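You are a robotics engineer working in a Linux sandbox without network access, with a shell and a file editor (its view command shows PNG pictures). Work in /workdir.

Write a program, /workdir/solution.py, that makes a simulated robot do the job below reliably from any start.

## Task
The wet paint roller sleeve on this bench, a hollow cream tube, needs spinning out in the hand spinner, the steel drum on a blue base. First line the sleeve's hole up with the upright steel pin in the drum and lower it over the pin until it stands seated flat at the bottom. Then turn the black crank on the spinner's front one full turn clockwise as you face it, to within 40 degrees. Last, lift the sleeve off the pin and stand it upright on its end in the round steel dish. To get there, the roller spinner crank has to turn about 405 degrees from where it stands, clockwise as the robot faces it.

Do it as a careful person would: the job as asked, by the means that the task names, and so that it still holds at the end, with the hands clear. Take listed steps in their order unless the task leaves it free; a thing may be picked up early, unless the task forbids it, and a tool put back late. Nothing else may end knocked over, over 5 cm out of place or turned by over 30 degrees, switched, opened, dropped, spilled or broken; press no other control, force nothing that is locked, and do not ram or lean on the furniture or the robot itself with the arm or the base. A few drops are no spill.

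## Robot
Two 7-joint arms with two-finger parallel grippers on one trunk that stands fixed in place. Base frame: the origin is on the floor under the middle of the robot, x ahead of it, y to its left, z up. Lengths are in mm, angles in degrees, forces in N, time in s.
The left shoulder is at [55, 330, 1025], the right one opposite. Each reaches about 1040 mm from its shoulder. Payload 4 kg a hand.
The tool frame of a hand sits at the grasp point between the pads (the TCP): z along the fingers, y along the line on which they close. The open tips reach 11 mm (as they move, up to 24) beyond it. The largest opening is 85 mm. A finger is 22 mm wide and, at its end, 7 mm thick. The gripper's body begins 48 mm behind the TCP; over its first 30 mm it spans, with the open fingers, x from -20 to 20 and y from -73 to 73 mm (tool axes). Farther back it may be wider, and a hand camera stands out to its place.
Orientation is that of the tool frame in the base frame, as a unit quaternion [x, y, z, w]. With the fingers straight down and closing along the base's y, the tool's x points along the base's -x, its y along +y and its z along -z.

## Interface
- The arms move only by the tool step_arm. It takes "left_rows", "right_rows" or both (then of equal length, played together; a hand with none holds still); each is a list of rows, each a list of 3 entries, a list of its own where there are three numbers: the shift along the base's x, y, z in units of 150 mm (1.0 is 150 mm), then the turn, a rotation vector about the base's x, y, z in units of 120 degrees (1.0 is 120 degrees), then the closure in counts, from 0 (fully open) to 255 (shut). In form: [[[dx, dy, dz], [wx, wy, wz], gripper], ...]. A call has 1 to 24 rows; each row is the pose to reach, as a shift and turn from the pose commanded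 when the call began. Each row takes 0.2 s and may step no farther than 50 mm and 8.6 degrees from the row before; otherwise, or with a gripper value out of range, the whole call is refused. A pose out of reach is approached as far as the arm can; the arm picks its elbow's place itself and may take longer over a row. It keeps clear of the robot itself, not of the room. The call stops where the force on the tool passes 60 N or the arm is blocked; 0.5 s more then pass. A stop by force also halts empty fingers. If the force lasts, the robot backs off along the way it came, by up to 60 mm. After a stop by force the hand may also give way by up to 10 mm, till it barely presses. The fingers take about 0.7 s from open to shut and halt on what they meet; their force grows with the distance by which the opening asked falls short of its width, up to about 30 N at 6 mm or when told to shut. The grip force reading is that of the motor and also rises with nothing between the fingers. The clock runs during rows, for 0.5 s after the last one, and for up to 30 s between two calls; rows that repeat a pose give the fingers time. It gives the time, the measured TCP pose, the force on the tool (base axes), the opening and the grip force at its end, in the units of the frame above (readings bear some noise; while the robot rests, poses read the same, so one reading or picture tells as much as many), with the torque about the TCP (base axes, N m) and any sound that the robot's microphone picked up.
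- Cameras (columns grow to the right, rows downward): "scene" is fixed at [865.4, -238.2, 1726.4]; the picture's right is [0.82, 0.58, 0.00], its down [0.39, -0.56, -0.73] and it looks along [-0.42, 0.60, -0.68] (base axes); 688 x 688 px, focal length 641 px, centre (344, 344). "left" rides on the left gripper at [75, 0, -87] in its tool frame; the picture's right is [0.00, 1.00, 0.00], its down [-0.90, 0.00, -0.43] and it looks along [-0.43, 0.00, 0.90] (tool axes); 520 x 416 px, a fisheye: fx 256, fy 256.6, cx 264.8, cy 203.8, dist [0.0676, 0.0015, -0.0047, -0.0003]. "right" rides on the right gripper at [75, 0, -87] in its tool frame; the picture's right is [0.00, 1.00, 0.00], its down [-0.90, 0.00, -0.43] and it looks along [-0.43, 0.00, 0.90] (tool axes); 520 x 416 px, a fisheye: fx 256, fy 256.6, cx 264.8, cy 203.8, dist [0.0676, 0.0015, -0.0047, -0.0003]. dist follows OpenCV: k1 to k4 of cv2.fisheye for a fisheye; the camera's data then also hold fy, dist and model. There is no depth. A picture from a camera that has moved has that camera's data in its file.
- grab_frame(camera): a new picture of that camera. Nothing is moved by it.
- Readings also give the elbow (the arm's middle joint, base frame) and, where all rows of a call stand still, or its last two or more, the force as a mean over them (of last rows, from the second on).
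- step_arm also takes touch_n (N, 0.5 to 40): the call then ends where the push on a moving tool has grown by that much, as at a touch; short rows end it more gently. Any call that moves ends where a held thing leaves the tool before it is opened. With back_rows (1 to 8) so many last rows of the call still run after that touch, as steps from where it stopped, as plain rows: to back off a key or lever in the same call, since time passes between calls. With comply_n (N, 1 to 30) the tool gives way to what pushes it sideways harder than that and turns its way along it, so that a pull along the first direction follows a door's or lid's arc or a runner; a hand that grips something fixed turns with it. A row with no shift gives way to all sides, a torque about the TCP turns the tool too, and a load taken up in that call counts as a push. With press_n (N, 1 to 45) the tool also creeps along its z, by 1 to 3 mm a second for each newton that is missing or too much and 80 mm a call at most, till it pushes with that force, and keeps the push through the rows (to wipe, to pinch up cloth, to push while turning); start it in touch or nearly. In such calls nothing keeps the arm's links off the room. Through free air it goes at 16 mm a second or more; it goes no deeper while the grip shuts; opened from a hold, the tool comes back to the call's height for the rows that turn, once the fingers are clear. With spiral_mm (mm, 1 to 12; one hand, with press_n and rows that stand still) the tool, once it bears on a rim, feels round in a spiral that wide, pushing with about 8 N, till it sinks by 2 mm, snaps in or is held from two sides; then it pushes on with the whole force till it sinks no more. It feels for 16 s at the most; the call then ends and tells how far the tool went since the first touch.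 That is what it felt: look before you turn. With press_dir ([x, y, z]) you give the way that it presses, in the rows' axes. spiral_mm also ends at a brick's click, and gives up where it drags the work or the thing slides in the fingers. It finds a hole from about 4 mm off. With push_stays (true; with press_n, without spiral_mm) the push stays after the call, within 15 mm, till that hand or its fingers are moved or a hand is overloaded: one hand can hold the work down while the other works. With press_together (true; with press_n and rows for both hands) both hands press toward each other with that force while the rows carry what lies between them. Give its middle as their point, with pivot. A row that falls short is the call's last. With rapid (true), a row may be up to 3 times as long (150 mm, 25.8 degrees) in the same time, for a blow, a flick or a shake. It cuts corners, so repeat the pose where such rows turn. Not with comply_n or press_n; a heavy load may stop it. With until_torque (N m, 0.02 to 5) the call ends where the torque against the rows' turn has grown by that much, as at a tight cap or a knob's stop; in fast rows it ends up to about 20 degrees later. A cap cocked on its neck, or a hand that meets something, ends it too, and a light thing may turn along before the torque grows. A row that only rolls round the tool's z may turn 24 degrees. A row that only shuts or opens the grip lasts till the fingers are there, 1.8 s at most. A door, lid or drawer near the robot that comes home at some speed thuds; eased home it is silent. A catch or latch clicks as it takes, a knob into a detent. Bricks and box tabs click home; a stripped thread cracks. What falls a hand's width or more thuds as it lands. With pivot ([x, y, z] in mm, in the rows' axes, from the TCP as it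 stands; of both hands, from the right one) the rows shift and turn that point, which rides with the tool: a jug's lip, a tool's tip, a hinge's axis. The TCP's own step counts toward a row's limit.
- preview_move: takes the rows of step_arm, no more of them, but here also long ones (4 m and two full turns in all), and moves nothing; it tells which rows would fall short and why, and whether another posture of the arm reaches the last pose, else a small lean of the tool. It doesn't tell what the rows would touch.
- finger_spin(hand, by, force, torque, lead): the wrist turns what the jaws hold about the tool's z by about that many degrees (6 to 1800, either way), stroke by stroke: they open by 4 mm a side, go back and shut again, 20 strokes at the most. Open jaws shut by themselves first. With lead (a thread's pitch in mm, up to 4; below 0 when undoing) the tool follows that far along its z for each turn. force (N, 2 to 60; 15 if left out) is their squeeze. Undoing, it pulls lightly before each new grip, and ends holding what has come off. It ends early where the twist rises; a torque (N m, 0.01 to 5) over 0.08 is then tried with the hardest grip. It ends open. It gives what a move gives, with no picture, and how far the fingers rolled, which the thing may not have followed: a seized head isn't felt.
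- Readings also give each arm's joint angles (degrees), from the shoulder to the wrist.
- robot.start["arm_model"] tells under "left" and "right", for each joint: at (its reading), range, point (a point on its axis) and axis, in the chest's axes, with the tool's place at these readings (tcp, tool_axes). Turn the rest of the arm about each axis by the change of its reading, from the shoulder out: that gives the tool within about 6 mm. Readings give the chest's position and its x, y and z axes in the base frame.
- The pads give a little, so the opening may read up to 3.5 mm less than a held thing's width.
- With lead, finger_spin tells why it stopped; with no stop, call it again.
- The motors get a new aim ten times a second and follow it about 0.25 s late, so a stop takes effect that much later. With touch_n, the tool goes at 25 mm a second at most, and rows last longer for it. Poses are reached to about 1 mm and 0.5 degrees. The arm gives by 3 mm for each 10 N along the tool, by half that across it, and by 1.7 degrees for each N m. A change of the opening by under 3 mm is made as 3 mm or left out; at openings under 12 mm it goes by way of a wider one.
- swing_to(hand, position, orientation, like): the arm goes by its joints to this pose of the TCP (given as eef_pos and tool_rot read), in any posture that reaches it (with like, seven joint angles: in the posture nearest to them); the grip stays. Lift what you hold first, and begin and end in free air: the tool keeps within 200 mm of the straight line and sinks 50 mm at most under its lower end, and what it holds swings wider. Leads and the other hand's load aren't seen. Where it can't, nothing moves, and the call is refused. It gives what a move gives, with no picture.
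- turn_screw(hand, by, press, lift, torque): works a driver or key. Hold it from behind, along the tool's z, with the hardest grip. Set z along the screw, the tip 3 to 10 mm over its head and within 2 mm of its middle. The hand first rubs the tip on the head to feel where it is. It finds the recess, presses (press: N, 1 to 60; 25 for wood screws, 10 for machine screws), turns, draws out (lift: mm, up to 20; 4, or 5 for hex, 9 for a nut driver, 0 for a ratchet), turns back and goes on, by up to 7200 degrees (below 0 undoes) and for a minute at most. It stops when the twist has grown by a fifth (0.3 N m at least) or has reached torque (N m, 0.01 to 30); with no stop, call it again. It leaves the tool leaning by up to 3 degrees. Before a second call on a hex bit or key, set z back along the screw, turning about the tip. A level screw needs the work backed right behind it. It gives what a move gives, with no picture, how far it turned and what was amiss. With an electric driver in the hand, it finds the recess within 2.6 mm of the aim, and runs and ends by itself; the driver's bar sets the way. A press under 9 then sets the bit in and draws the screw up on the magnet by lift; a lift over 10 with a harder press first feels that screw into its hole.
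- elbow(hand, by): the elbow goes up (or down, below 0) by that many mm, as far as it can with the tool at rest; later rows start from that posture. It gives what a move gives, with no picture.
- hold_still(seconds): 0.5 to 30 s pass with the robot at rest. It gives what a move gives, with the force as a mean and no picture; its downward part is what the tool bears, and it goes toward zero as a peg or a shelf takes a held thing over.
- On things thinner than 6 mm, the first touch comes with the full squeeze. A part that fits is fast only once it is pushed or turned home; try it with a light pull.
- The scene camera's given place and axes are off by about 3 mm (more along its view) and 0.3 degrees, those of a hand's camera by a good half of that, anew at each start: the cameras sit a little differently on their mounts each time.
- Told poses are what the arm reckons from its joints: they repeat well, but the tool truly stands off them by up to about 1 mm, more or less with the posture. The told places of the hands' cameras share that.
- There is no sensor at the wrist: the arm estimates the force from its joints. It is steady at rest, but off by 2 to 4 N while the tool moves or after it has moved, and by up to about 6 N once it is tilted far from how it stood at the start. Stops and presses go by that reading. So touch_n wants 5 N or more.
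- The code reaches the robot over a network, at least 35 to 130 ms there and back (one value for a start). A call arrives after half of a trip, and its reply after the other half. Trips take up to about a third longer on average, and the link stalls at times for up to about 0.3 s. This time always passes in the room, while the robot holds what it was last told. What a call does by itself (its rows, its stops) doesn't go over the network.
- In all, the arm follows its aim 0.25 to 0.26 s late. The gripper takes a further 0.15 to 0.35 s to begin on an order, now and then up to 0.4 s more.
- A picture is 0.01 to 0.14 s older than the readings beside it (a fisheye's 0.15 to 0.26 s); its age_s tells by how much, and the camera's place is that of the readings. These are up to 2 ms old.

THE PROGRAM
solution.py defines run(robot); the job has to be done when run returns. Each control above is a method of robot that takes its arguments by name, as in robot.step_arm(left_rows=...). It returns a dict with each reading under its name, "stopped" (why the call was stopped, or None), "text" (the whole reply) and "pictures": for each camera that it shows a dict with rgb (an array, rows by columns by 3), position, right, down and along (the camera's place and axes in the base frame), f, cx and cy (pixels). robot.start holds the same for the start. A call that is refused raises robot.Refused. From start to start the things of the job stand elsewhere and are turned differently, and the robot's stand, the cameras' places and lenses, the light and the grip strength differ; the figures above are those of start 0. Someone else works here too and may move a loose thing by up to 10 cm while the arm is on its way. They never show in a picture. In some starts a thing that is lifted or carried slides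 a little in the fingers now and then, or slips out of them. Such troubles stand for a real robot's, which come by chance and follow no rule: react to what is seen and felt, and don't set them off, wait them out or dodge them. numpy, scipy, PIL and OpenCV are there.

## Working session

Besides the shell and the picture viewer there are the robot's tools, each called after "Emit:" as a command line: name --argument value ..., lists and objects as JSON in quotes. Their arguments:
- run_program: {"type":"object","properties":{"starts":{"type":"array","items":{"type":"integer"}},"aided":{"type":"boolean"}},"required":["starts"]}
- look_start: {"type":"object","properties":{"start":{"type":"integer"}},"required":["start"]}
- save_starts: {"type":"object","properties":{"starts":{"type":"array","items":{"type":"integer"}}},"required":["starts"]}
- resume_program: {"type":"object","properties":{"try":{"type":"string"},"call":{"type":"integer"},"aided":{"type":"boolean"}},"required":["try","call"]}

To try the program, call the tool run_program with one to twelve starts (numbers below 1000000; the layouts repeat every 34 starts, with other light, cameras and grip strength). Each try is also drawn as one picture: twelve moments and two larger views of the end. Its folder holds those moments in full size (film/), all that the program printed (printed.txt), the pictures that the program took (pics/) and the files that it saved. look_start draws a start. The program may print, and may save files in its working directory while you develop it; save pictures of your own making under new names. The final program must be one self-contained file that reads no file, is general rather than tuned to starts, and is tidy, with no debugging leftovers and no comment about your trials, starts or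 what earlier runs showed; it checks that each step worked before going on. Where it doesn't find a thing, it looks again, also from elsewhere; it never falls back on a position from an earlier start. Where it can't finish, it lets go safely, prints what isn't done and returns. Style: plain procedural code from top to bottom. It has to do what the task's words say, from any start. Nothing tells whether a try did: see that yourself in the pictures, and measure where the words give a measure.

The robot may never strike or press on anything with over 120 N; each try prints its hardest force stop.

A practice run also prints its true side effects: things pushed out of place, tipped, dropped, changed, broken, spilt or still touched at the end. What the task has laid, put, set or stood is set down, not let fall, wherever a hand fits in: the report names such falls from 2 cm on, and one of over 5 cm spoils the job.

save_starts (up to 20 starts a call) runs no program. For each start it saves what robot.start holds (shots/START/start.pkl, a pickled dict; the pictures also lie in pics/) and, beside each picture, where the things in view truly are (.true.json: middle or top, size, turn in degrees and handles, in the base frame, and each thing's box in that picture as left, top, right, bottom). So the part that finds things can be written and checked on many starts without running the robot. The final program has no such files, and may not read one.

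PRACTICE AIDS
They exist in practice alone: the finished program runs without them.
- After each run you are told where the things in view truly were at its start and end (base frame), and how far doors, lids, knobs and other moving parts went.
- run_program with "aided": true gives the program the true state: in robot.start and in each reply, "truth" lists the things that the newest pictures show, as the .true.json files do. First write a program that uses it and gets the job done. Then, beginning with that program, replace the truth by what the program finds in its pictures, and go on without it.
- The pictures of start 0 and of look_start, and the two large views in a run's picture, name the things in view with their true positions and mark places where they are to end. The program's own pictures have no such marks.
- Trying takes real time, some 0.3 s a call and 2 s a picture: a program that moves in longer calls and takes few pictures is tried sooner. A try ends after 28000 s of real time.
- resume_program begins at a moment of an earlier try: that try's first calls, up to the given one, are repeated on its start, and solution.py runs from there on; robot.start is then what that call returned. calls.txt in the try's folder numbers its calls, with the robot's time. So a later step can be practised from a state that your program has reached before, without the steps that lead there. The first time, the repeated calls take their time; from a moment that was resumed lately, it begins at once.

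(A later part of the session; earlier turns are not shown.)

View /workdir/dev/m0.jpg

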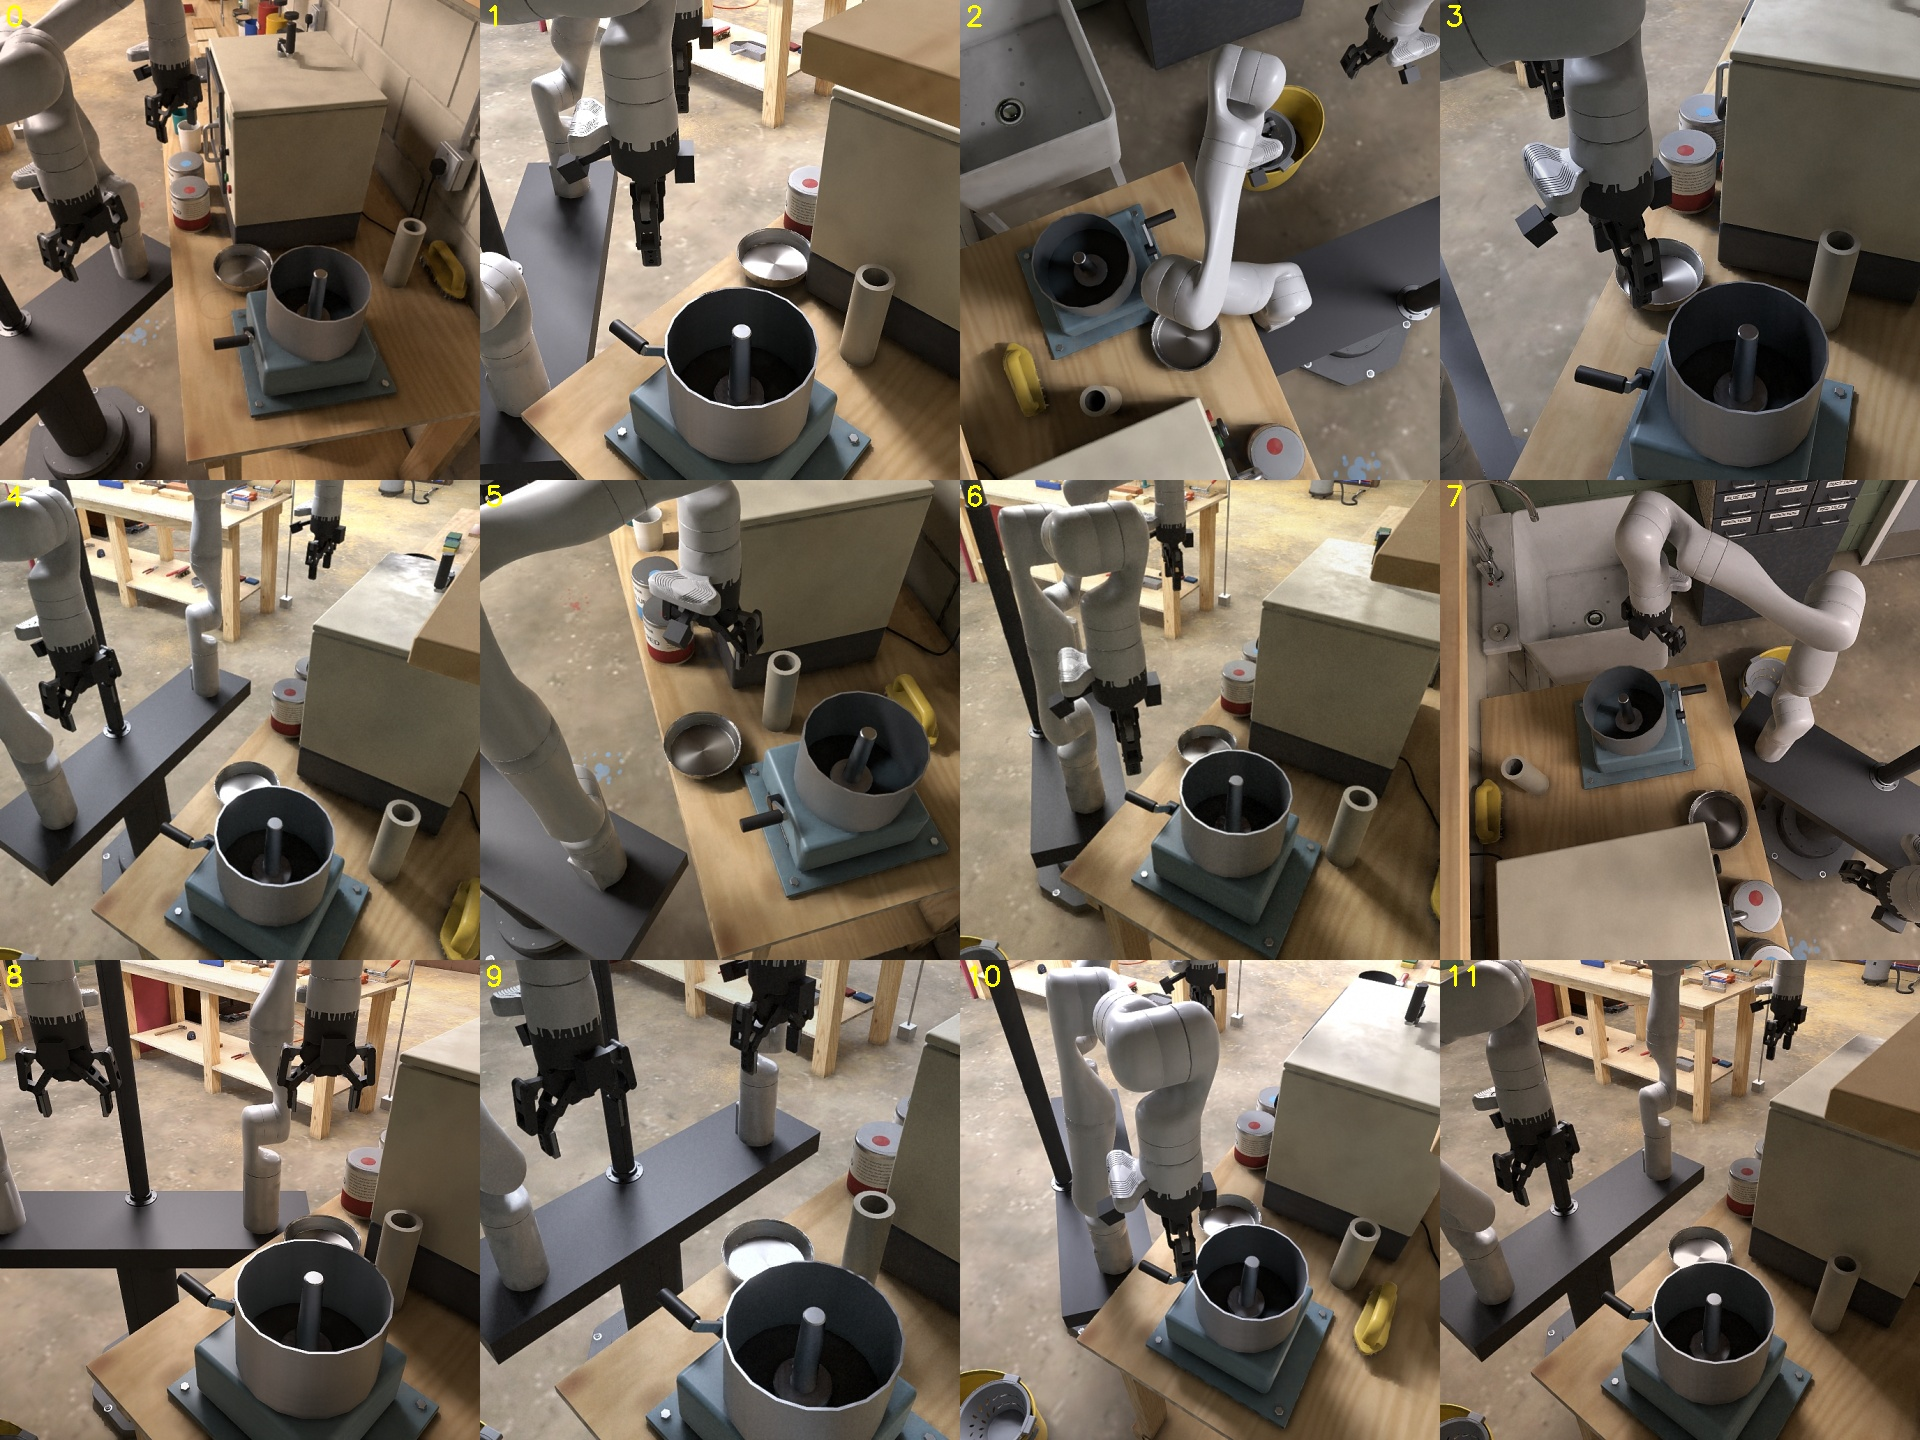

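View /workdir/dev/m1.jpg

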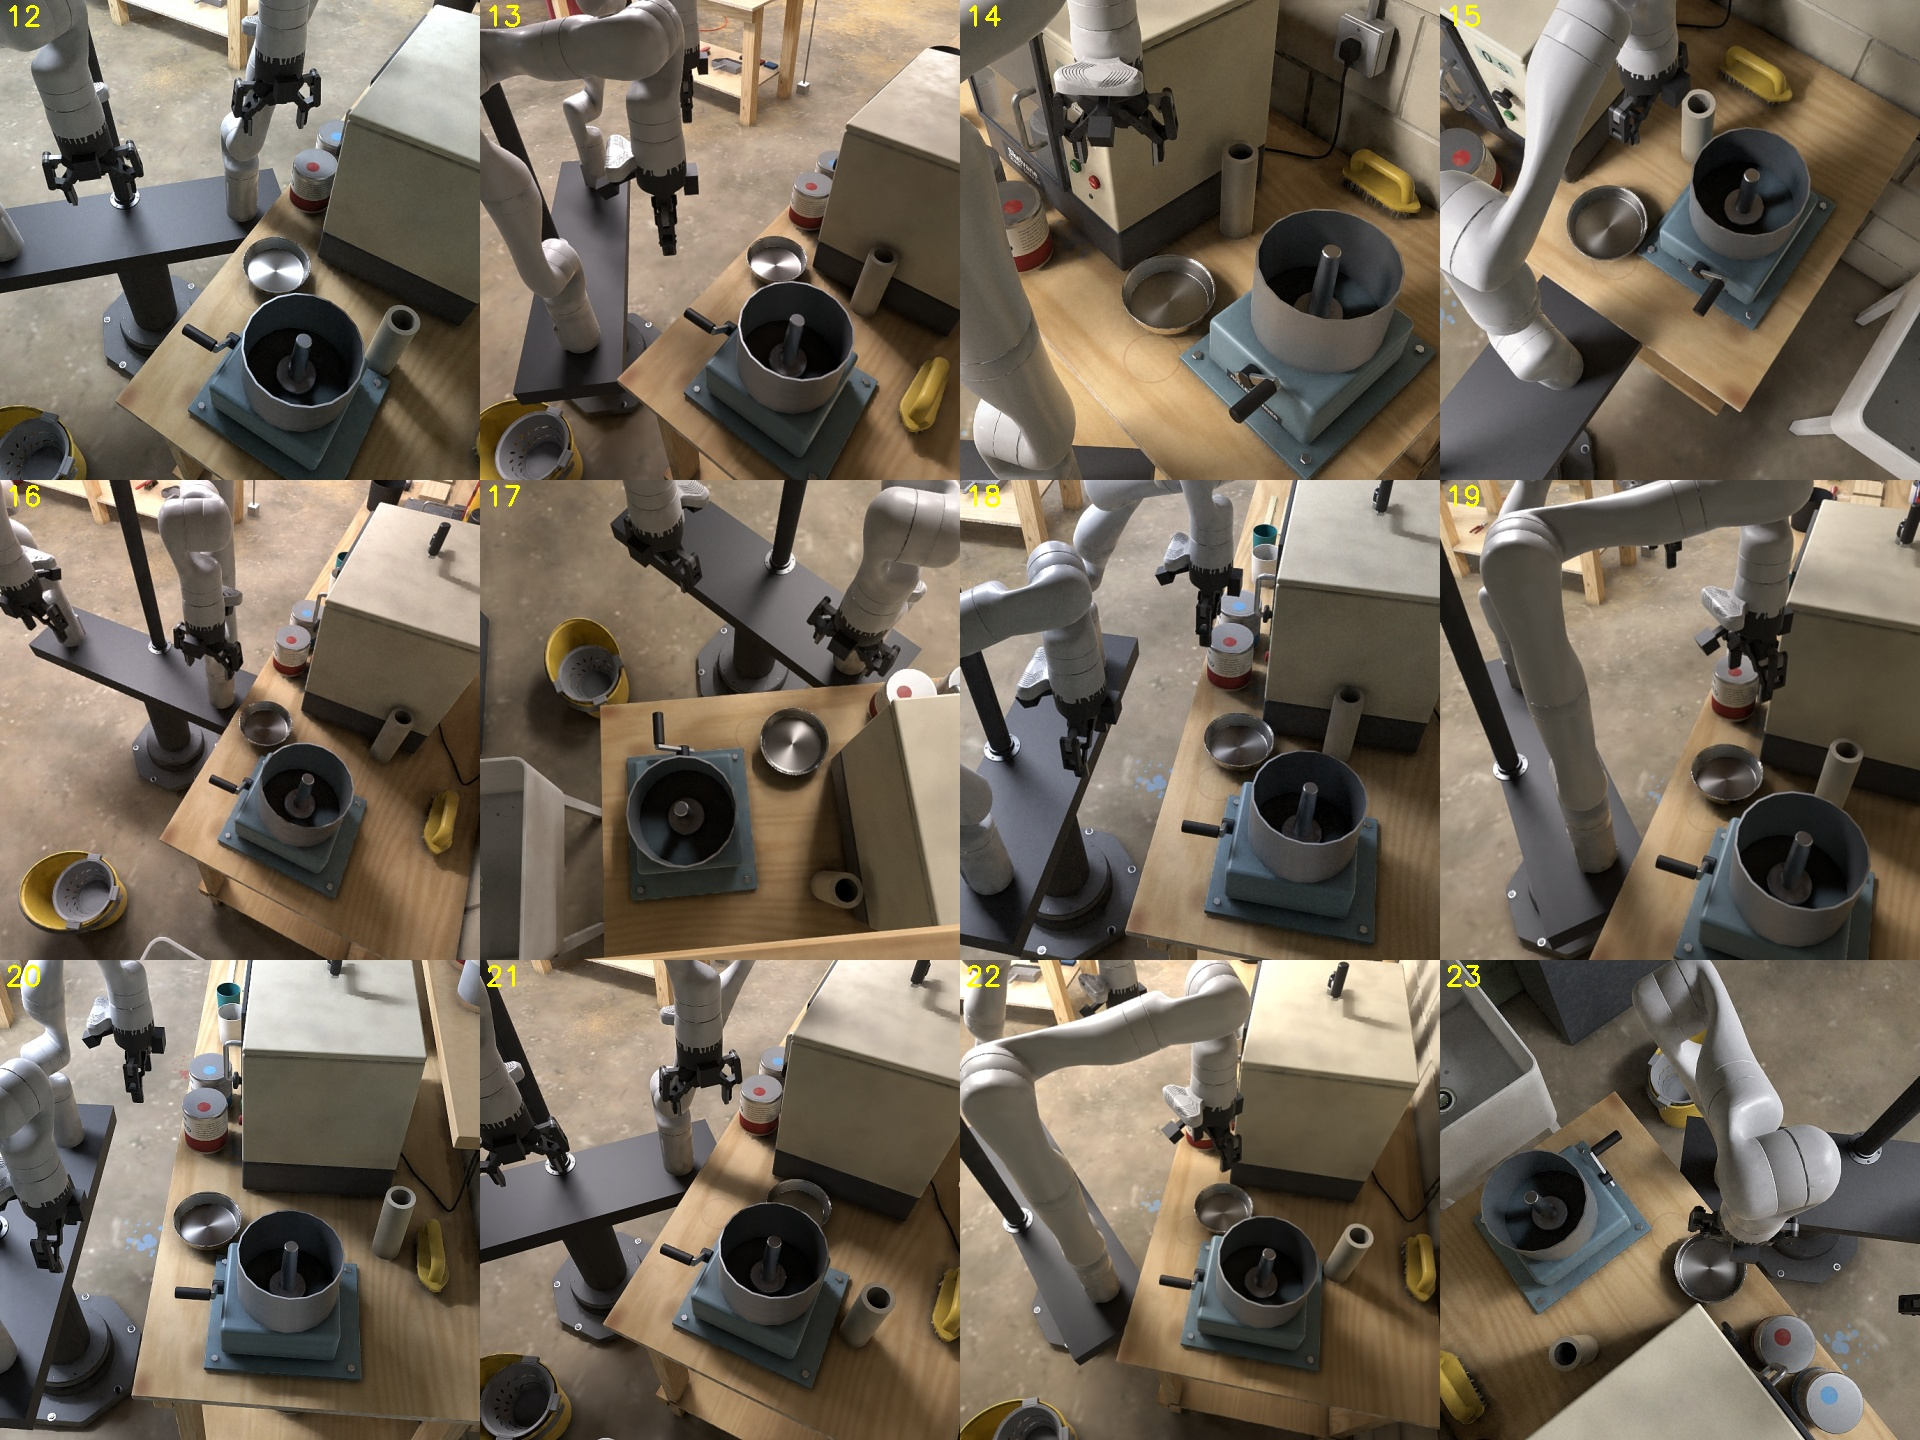

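View /workdir/dev/m2.jpg

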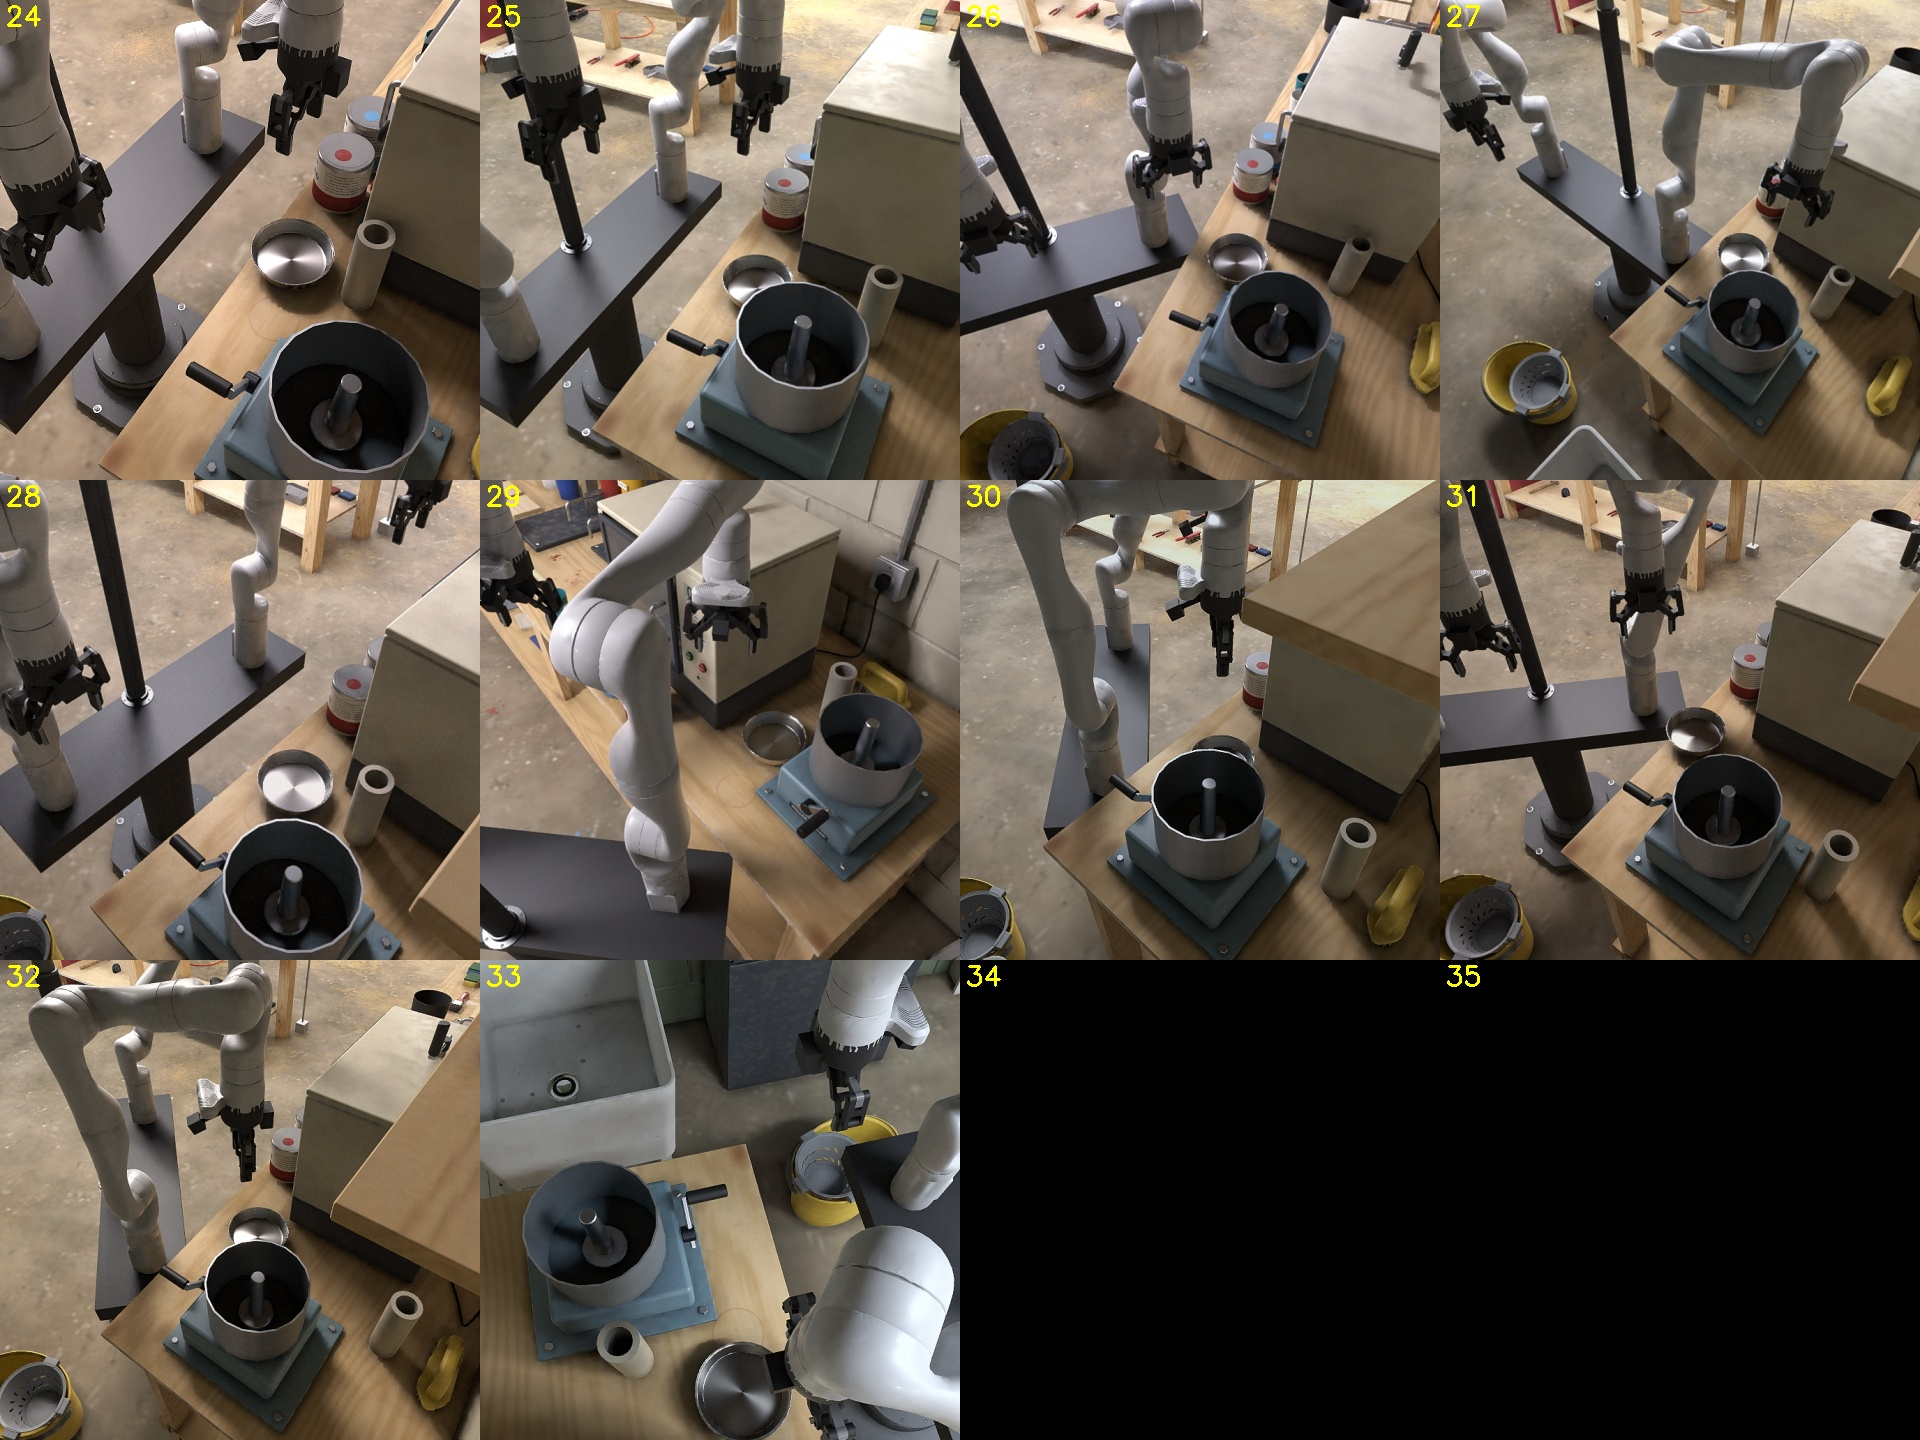

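```bash
cd /workdir && cat > dev/tr.py <<'E'
import json,pickle,numpy as np
def truth(s):
    T={}
    for c in ('left','right','scene'):
        for t in json.load(open(f'/workdir/shots/{s}/pics/000_{c}.true.json'))['things']:
            T[t['name']]=t
    return T
def start(s): return pickle.load(open(f'/workdir/shots/{s}/start.pkl','rb'))
E
cd dev; python3 -c "
from tr import *
for s in range(34):
    T=truth(s);d=start(s)
    g=lambda n,k:T.get(n,{}).get(k)
    print(s,'slv',g('wet roller sleeve','centre'),g('wet roller sleeve','size'),'fl',g('roller spinner spindle floor','top'),g('roller spinner spindle floor','size'),g('roller spinner spindle floor','yaw'),'dish',g('steel parts dish','centre'),g('steel parts dish','size'))
    print('   crank',g('roller spinner crank','pivot'),g('roller spinner crank','handles'),g('roller spinner crank','axis'),g('roller spinner crank','now'),'cam',d['pictures']['scene']['position'],d['pictures']['scene']['f'],'L',d['left_eef_pos'],'R',d['right_eef_pos'],d['chest position'])
names={}
for s in range(34):
    for n in truth(s): names[n]=names.get(n,0)+1
print(names)
"
```

```text
0 slv [740.0, 606.0, 970.0] [58.0, 58.0, 180.0] fl [663.0, 296.0, 1002.0] [70.0, 70.0] -45.0 dish [420.0, 396.0, 901.0] [150.0, 146.0, 42.0]
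   crank [578.0, 210.0, 975.0] [[569.0, 141.0, 1017.0]] [0.71, 0.71, 0.0] -45.0 cam [ 865.4 -238.2 1726.4] 641.0 L [265.8, 375.3, 1259.8] R [374.4, 40.1, 1212.7] [0.1, 0.2, 1024.7]
1 slv [653.0, -369.0, 970.0] [58.0, 58.0, 180.0] fl [437.0, -522.0, 1002.0] [70.0, 70.0] -135.0 dish [539.0, -156.0, 901.0] [150.0, 146.0, 42.0]
   crank [351.0, -436.0, 975.0] [[283.0, -427.0, 1017.0]] [0.71, -0.71, 0.0] -45.0 cam [ 384.5 -973.3 1669.5] 829.5 L [371.5, -63.4, 1212.7] R [333.4, -429.7, 1212.3] [-0.1, -0.2, 1024.9]
2 slv [7.0, 752.0, 970.0] [58.0, 58.0, 180.0] fl None None None dish [66.0, 545.0, 901.0] [150.0, 146.0, 42.0]
   crank [260.0, 557.0, 975.0] [[302.0, 502.0, 1017.0]] [0.0, 1.0, 0.0] -45.0 cam [ -64.1  560.  2340.8] 945.1 L [306.3, 343.0, 1212.0] R [374.7, 30.4, 1212.1] [-0.0, 0.2, 1024.8]
3 slv [676.0, -404.0, 970.0] [58.0, 58.0, 180.0] fl [437.0, -522.0, 1002.0] [70.0, 70.0] -135.0 dish [474.0, -217.0, 901.0] [150.0, 146.0, 42.0]
   crank [351.0, -436.0, 975.0] [[283.0, -427.0, 1017.0]] [0.71, -0.71, 0.0] -45.0 cam [ 152.9 -885.7 1729.6] 941.9 L [368.0, -74.2, 1212.3] R [324.2, -436.2, 1212.7] [0.1, 0.0, 1024.8]
4 slv [835.0, -121.0, 970.0] [58.0, 58.0, 180.0] fl [678.0, -310.0, 1002.0] [70.0, 70.0] -90.0 dish [503.0, -110.0, 901.0] [150.0, 146.0, 42.0]
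   crank [557.0, -310.0, 975.0] [[502.0, -352.0, 1017.0]] [1.0, 0.0, 0.0] -45.0 cam [ 863.  -695.8 1700.8] 645.9 L [390.3, 443.9, 1212.1] R [320.0, -330.5, 1211.8] [0.1, 0.1, 1024.8]
5 slv [456.0, -510.0, 970.0] [58.0, 58.0, 180.0] fl [331.0, -698.0, 1002.0] [70.0, 70.0] -135.0 dish [311.0, -418.0, 901.0] [150.0, 146.0, 42.0]
   crank [246.0, -613.0, 975.0] [[177.0, -604.0, 1017.0]] [0.71, -0.71, 0.0] -45.0 cam [-153.6 -722.8 1766.1] 752.9 L [374.6, -34.2, 1212.6] R [298.3, -454.0, 1212.4] [0.1, 0.0, 1024.9]
6 slv [557.0, -739.0, 970.0] [58.0, 58.0, 180.0] fl [331.0, -698.0, 1002.0] [70.0, 70.0] -135.0 dish [374.0, -388.0, 901.0] [150.0, 146.0, 42.0]
   crank [246.0, -613.0, 975.0] [[177.0, -604.0, 1017.0]] [0.71, -0.71, 0.0] -45.0 cam [  133.7 -1169.4  1682.1] 641.7 L [372.5, -55.0, 1213.4] R [165.9, -661.7, 1212.4] [0.0, -0.1, 1024.6]
7 slv [552.0, -790.0, 970.0] [58.0, 58.0, 180.0] fl [296.0, -663.0, 1002.0] [70.0, 70.0] -135.0 dish [365.0, -344.0, 901.0] [150.0, 146.0, 42.0]
   crank [210.0, -578.0, 975.0] [[141.0, -569.0, 1017.0]] [0.71, -0.71, 0.0] -45.0 cam [ 552.4 -342.  2009.4] 614.3 L [371.2, -56.7, 1212.3] R [174.1, -658.3, 1212.2] [0.0, -0.0, 1025.1]
8 slv [463.0, 537.0, 970.0] [58.0, 58.0, 180.0] fl [663.0, 366.0, 1002.0] [70.0, 70.0] -45.0 dish [338.0, 437.0, 901.0] [150.0, 146.0, 42.0]
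   crank [578.0, 281.0, 975.0] [[569.0, 212.0, 1017.0]] [0.71, 0.71, 0.0] -45.0 cam [1103.1  279.  1553. ] 722.4 L [357.8, 408.6, 1212.0] R [375.1, 23.8, 1212.1] [-0.0, -0.0, 1024.6]
9 slv [586.0, -2.0, 970.0] [58.0, 58.0, 180.0] fl [678.0, -260.0, 1002.0] [70.0, 70.0] -90.0 dish [459.0, -76.0, 901.0] [150.0, 146.0, 42.0]
   crank [557.0, -260.0, 975.0] [[502.0, -302.0, 1017.0]] [1.0, 0.0, 0.0] -45.0 cam [ 879.  -587.8 1621.7] 842.0 L [376.1, 0.9, 1212.6] R [348.1, -300.6, 1212.4] [-0.2, 0.1, 1024.5]
10 slv [552.0, -604.0, 970.0] [58.0, 58.0, 180.0] fl [296.0, -663.0, 1002.0] [70.0, 70.0] -135.0 dish [347.0, -403.0, 901.0] [150.0, 146.0, 42.0]
   crank [210.0, -578.0, 975.0] [[141.0, -569.0, 1017.0]] [0.71, -0.71, 0.0] -45.0 cam [  112.3 -1033.2  1737.1] 633.8 L [375.5, -21.4, 1212.1] R [174.0, -658.1, 1211.8] [0.0, -0.1, 1024.9]
11 slv [795.0, 1.0, 970.0] [58.0, 58.0, 180.0] fl [678.0, -260.0, 1002.0] [70.0, 70.0] -90.0 dish [487.0, -21.0, 901.0] [150.0, 146.0, 42.0]
   crank [557.0, -260.0, 975.0] [[502.0, -302.0, 1017.0]] [1.0, 0.0, 0.0] -45.0 cam [ 896.4 -624.6 1679.5] 640.7 L [378.0, 475.8, 1212.4] R [352.6, -295.4, 1212.0] [0.1, 0.1, 1024.9]
12 slv [632.0, 489.0, 970.0] [58.0, 58.0, 180.0] fl [663.0, 295.0, 1002.0] [70.0, 70.0] -45.0 dish [383.0, 339.0, 901.0] [150.0, 146.0, 42.0]
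   crank [578.0, 210.0, 975.0] [[569.0, 141.0, 1017.0]] [0.71, 0.71, 0.0] -45.0 cam [ 946.6  136.5 1790.1] 675.7 L [318.4, 331.7, 1257.7] R [375.2, 24.4, 1212.3] [0.0, -0.2, 1024.8]
13 slv [745.0, -421.0, 970.0] [58.0, 58.0, 180.0] fl [508.0, -593.0, 1002.0] [70.0, 70.0] -135.0 dish [566.0, -278.0, 901.0] [150.0, 146.0, 42.0]
   crank [422.0, -507.0, 975.0] [[353.0, -498.0, 1017.0]] [0.71, -0.71, 0.0] -45.0 cam [ 328.  -957.4 1709.3] 612.0 L [374.1, -45.4, 1212.6] R [314.5, -443.6, 1212.0] [0.1, 0.0, 1024.8]
14 slv [529.0, -584.0, 970.0] [58.0, 58.0, 180.0] fl [260.0, -699.0, 1002.0] [70.0, 70.0] -135.0 dish [348.0, -478.0, 901.0] [150.0, 146.0, 42.0]
   crank [175.0, -613.0, 975.0] [[106.0, -604.0, 1017.0]] [0.71, -0.71, 0.0] -45.0 cam [-291.1 -558.7 1749.2] 945.1 L [373.4, -49.3, 1212.6] R [336.5, -426.9, 1212.3] [-0.2, -0.2, 1024.9]
15 slv [50.0, 822.0, 970.0] [58.0, 58.0, 180.0] fl [210.0, 728.0, 1002.0] [70.0, 70.0] 0.0 dish [7.0, 588.0, 901.0] [150.0, 146.0, 42.0]
   crank [210.0, 607.0, 975.0] [[252.0, 552.0, 1017.0]] [0.0, 1.0, 0.0] -45.0 cam [ 350.1  325.  2011.7] 898.9 L [61.6, 675.1, 1245.2] R [372.7, 50.5, 1212.5] [-0.1, 0.0, 1024.9]
16 slv [123.0, 873.0, 970.0] [58.0, 58.0, 180.0] fl [410.0, 728.0, 1002.0] [70.0, 70.0] 0.0 dish [196.0, 552.0, 901.0] [150.0, 146.0, 42.0]
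   crank [410.0, 607.0, 975.0] [[452.0, 552.0, 1017.0]] [0.0, 1.0, 0.0] -45.0 cam [ 765.8  757.  1844.2] 557.2 L [302.1, 451.7, 1212.2] R [370.3, 65.2, 1212.3] [0.1, 0.0, 1024.8]
17 slv [583.0, 597.0, 970.0] [58.0, 58.0, 180.0] fl None None None dish [389.0, 361.0, 901.0] [150.0, 146.0, 42.0]
   crank [578.0, 210.0, 975.0] [[569.0, 141.0, 1017.0]] [0.71, 0.71, 0.0] -45.0 cam [ 687.6  400.2 1939.4] 693.7 L [305.9, 343.1, 1212.2] R [375.7, 17.9, 1212.7] [0.1, -0.1, 1024.8]
18 slv [737.0, 31.0, 970.0] [58.0, 58.0, 180.0] fl [678.0, -260.0, 1002.0] [70.0, 70.0] -90.0 dish [527.0, -5.0, 901.0] [150.0, 146.0, 42.0]
   crank [557.0, -260.0, 975.0] [[502.0, -302.0, 1017.0]] [1.0, 0.0, 0.0] -45.0 cam [ 626.4 -908.1 1991.9] 945.1 L [459.3, 9.4, 1211.8] R [335.3, -315.1, 1212.9] [-0.0, -0.2, 1024.9]
19 slv [508.0, -519.0, 970.0] [58.0, 58.0, 180.0] fl [296.0, -663.0, 1002.0] [70.0, 70.0] -135.0 dish [354.0, -373.0, 901.0] [150.0, 146.0, 42.0]
   crank [210.0, -578.0, 975.0] [[141.0, -569.0, 1017.0]] [0.71, -0.71, 0.0] -45.0 cam [ -18.5 -921.4 1737.3] 716.5 L [375.4, -17.0, 1237.4] R [347.4, -418.2, 1212.1] [-0.2, -0.1, 1024.8]
20 slv [893.0, -79.0, 970.0] [58.0, 58.0, 180.0] fl [678.0, -260.0, 1002.0] [70.0, 70.0] -90.0 dish [501.0, -57.0, 901.0] [150.0, 146.0, 42.0]
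   crank [557.0, -260.0, 975.0] [[502.0, -302.0, 1017.0]] [1.0, 0.0, 0.0] -45.0 cam [ 639.  -910.2 2072.3] 945.1 L [372.7, 49.1, 1212.5] R [312.3, -337.7, 1212.2] [-0.0, -0.1, 1024.8]
21 slv [721.0, 512.0, 970.0] [58.0, 58.0, 180.0] fl [593.0, 366.0, 1002.0] [70.0, 70.0] -45.0 dish [418.0, 525.0, 901.0] [150.0, 146.0, 42.0]
   crank [507.0, 281.0, 975.0] [[498.0, 212.0, 1017.0]] [0.71, 0.71, 0.0] -45.0 cam [ 930.4  147.8 1807.2] 669.0 L [318.8, 331.2, 1212.5] R [376.0, 13.7, 1212.5] [0.1, -0.0, 1024.8]
22 slv [542.0, -679.0, 970.0] [58.0, 58.0, 180.0] fl [331.0, -628.0, 1002.0] [70.0, 70.0] -135.0 dish [408.0, -394.0, 901.0] [150.0, 146.0, 42.0]
   crank [246.0, -542.0, 975.0] [[177.0, -533.0, 1017.0]] [0.71, -0.71, 0.0] -45.0 cam [  27.2 -845.1 1830.3] 606.7 L [373.9, -40.8, 1212.6] R [344.0, -420.8, 1212.2] [0.0, -0.0, 1024.8]
23 slv [516.0, -607.0, 970.0] [58.0, 58.0, 180.0] fl [260.0, -699.0, 1002.0] [70.0, 70.0] -135.0 dish [317.0, -366.0, 901.0] [150.0, 146.0, 42.0]
   crank [175.0, -613.0, 975.0] [[106.0, -604.0, 1017.0]] [0.71, -0.71, 0.0] -45.0 cam [ 442.7 -415.2 1992.8] 734.5 L [374.2, -36.0, 1212.7] R [303.0, -346.1, 1254.1] [0.0, -0.1, 1024.9]
24 slv [604.0, 16.0, 970.0] [58.0, 58.0, 180.0] fl [678.0, -260.0, 1002.0] [70.0, 70.0] -90.0 dish [469.0, 18.0, 901.0] [150.0, 146.0, 42.0]
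   crank [557.0, -260.0, 975.0] [[502.0, -302.0, 1017.0]] [1.0, 0.0, 0.0] -45.0 cam [ 715.  -563.  1756.2] 829.8 L [459.3, 9.6, 1211.2] R [329.3, -320.5, 1212.1] [0.0, 0.2, 1024.8]
25 slv [756.0, -44.0, 970.0] [58.0, 58.0, 180.0] fl [678.0, -260.0, 1002.0] [70.0, 70.0] -90.0 dish [515.0, -35.0, 901.0] [150.0, 146.0, 42.0]
   crank [557.0, -260.0, 975.0] [[502.0, -302.0, 1017.0]] [1.0, 0.0, 0.0] -45.0 cam [ 776.2 -693.2 1673.8] 690.6 L [458.6, 31.7, 1212.5] R [283.6, -247.3, 1266.2] [-0.0, -0.0, 1024.8]
26 slv [483.0, 701.0, 970.0] [58.0, 58.0, 180.0] fl [593.0, 437.0, 1002.0] [70.0, 70.0] -45.0 dish [334.0, 482.0, 901.0] [150.0, 146.0, 42.0]
   crank [507.0, 351.0, 975.0] [[498.0, 282.0, 1017.0]] [0.71, 0.71, 0.0] -45.0 cam [ 872.5  170.3 1804.1] 606.8 L [319.8, 330.4, 1212.3] R [375.8, 8.9, 1212.7] [-0.2, -0.1, 1024.9]
27 slv [25.0, 828.0, 970.0] [58.0, 58.0, 180.0] fl [260.0, 728.0, 1002.0] [70.0, 70.0] 0.0 dish [26.0, 570.0, 901.0] [150.0, 146.0, 42.0]
   crank [260.0, 607.0, 975.0] [[302.0, 552.0, 1017.0]] [0.0, 1.0, 0.0] -45.0 cam [ 646.3  857.7 1811. ] 548.6 L [72.5, 675.3, 1212.0] R [376.4, 3.5, 1212.7] [0.0, -0.1, 1024.7]
28 slv [654.0, -7.0, 970.0] [58.0, 58.0, 180.0] fl [678.0, -260.0, 1002.0] [70.0, 70.0] -90.0 dish [502.0, -19.0, 901.0] [150.0, 146.0, 42.0]
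   crank [557.0, -260.0, 975.0] [[502.0, -302.0, 1017.0]] [1.0, 0.0, 0.0] -45.0 cam [ 833.8 -527.5 1782.8] 751.8 L [380.0, 470.7, 1212.5] R [312.2, -337.7, 1212.7] [-0.0, -0.0, 1024.9]
29 slv [470.0, -674.0, 970.0] [58.0, 58.0, 180.0] fl [260.0, -699.0, 1002.0] [70.0, 70.0] -135.0 dish [383.0, -536.0, 901.0] [150.0, 146.0, 42.0]
   crank [175.0, -613.0, 975.0] [[106.0, -604.0, 1017.0]] [0.71, -0.71, 0.0] -45.0 cam [-304.2 -484.  1755.9] 655.1 L [374.4, -36.6, 1212.2] R [341.7, -423.0, 1212.2] [0.1, -0.1, 1024.8]
30 slv [538.0, -726.0, 970.0] [58.0, 58.0, 180.0] fl [296.0, -663.0, 1002.0] [70.0, 70.0] -135.0 dish [349.0, -423.0, 901.0] [150.0, 146.0, 42.0]
   crank [210.0, -578.0, 975.0] [[141.0, -569.0, 1017.0]] [0.71, -0.71, 0.0] -45.0 cam [  246.8 -1135.7  1718.2] 669.3 L [370.2, -70.1, 1212.3] R [334.1, -428.3, 1212.0] [0.1, 0.2, 1024.8]
31 slv [757.0, 619.0, 970.0] [58.0, 58.0, 180.0] fl [663.0, 437.0, 1002.0] [70.0, 70.0] -45.0 dish [338.0, 445.0, 901.0] [150.0, 146.0, 42.0]
   crank [578.0, 351.0, 975.0] [[569.0, 282.0, 1017.0]] [0.71, 0.71, 0.0] -45.0 cam [1067.   289.8 1767.2] 637.8 L [305.2, 343.2, 1212.5] R [375.1, 28.8, 1212.3] [0.1, -0.1, 1024.7]
32 slv [566.0, -725.0, 970.0] [58.0, 58.0, 180.0] fl [296.0, -663.0, 1002.0] [70.0, 70.0] -135.0 dish [353.0, -408.0, 901.0] [150.0, 146.0, 42.0]
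   crank [210.0, -578.0, 975.0] [[141.0, -569.0, 1017.0]] [0.71, -0.71, 0.0] -45.0 cam [  200.2 -1057.8  1798.5] 629.4 L [373.0, -47.9, 1213.0] R [302.3, -451.9, 1212.1] [-0.1, -0.0, 1024.7]
33 slv [674.0, -98.0, 970.0] [58.0, 58.0, 180.0] fl [678.0, -260.0, 1002.0] [70.0, 70.0] -90.0 dish [516.0, -7.0, 901.0] [150.0, 146.0, 42.0]
   crank [557.0, -260.0, 975.0] [[502.0, -302.0, 1017.0]] [1.0, 0.0, 0.0] -45.0 cam [ 566.5   69.1 1870.5] 838.0 L [459.9, 15.7, 1212.5] R [329.7, -321.4, 1212.4] [0.1, -0.0, 1024.6]
{'wet roller sleeve': 34, 'roller spinner spindle floor': 32, 'roller spinner crank': 34, 'steel parts dish': 34, 'paint shaker timer dial': 31, 'paint shaker stop button': 29, 'paint shaker start button': 30, 'paint shaker door': 28, 'barn red paint can': 30, 'paint shaker handle': 5, 'paint shaker clamp plate': 12, 'sky blue paint can': 21, 'paint shaker cradle': 12, 'roller spinner spindle': 34, 'white base cup': 3, 'measuring cup': 3}
```

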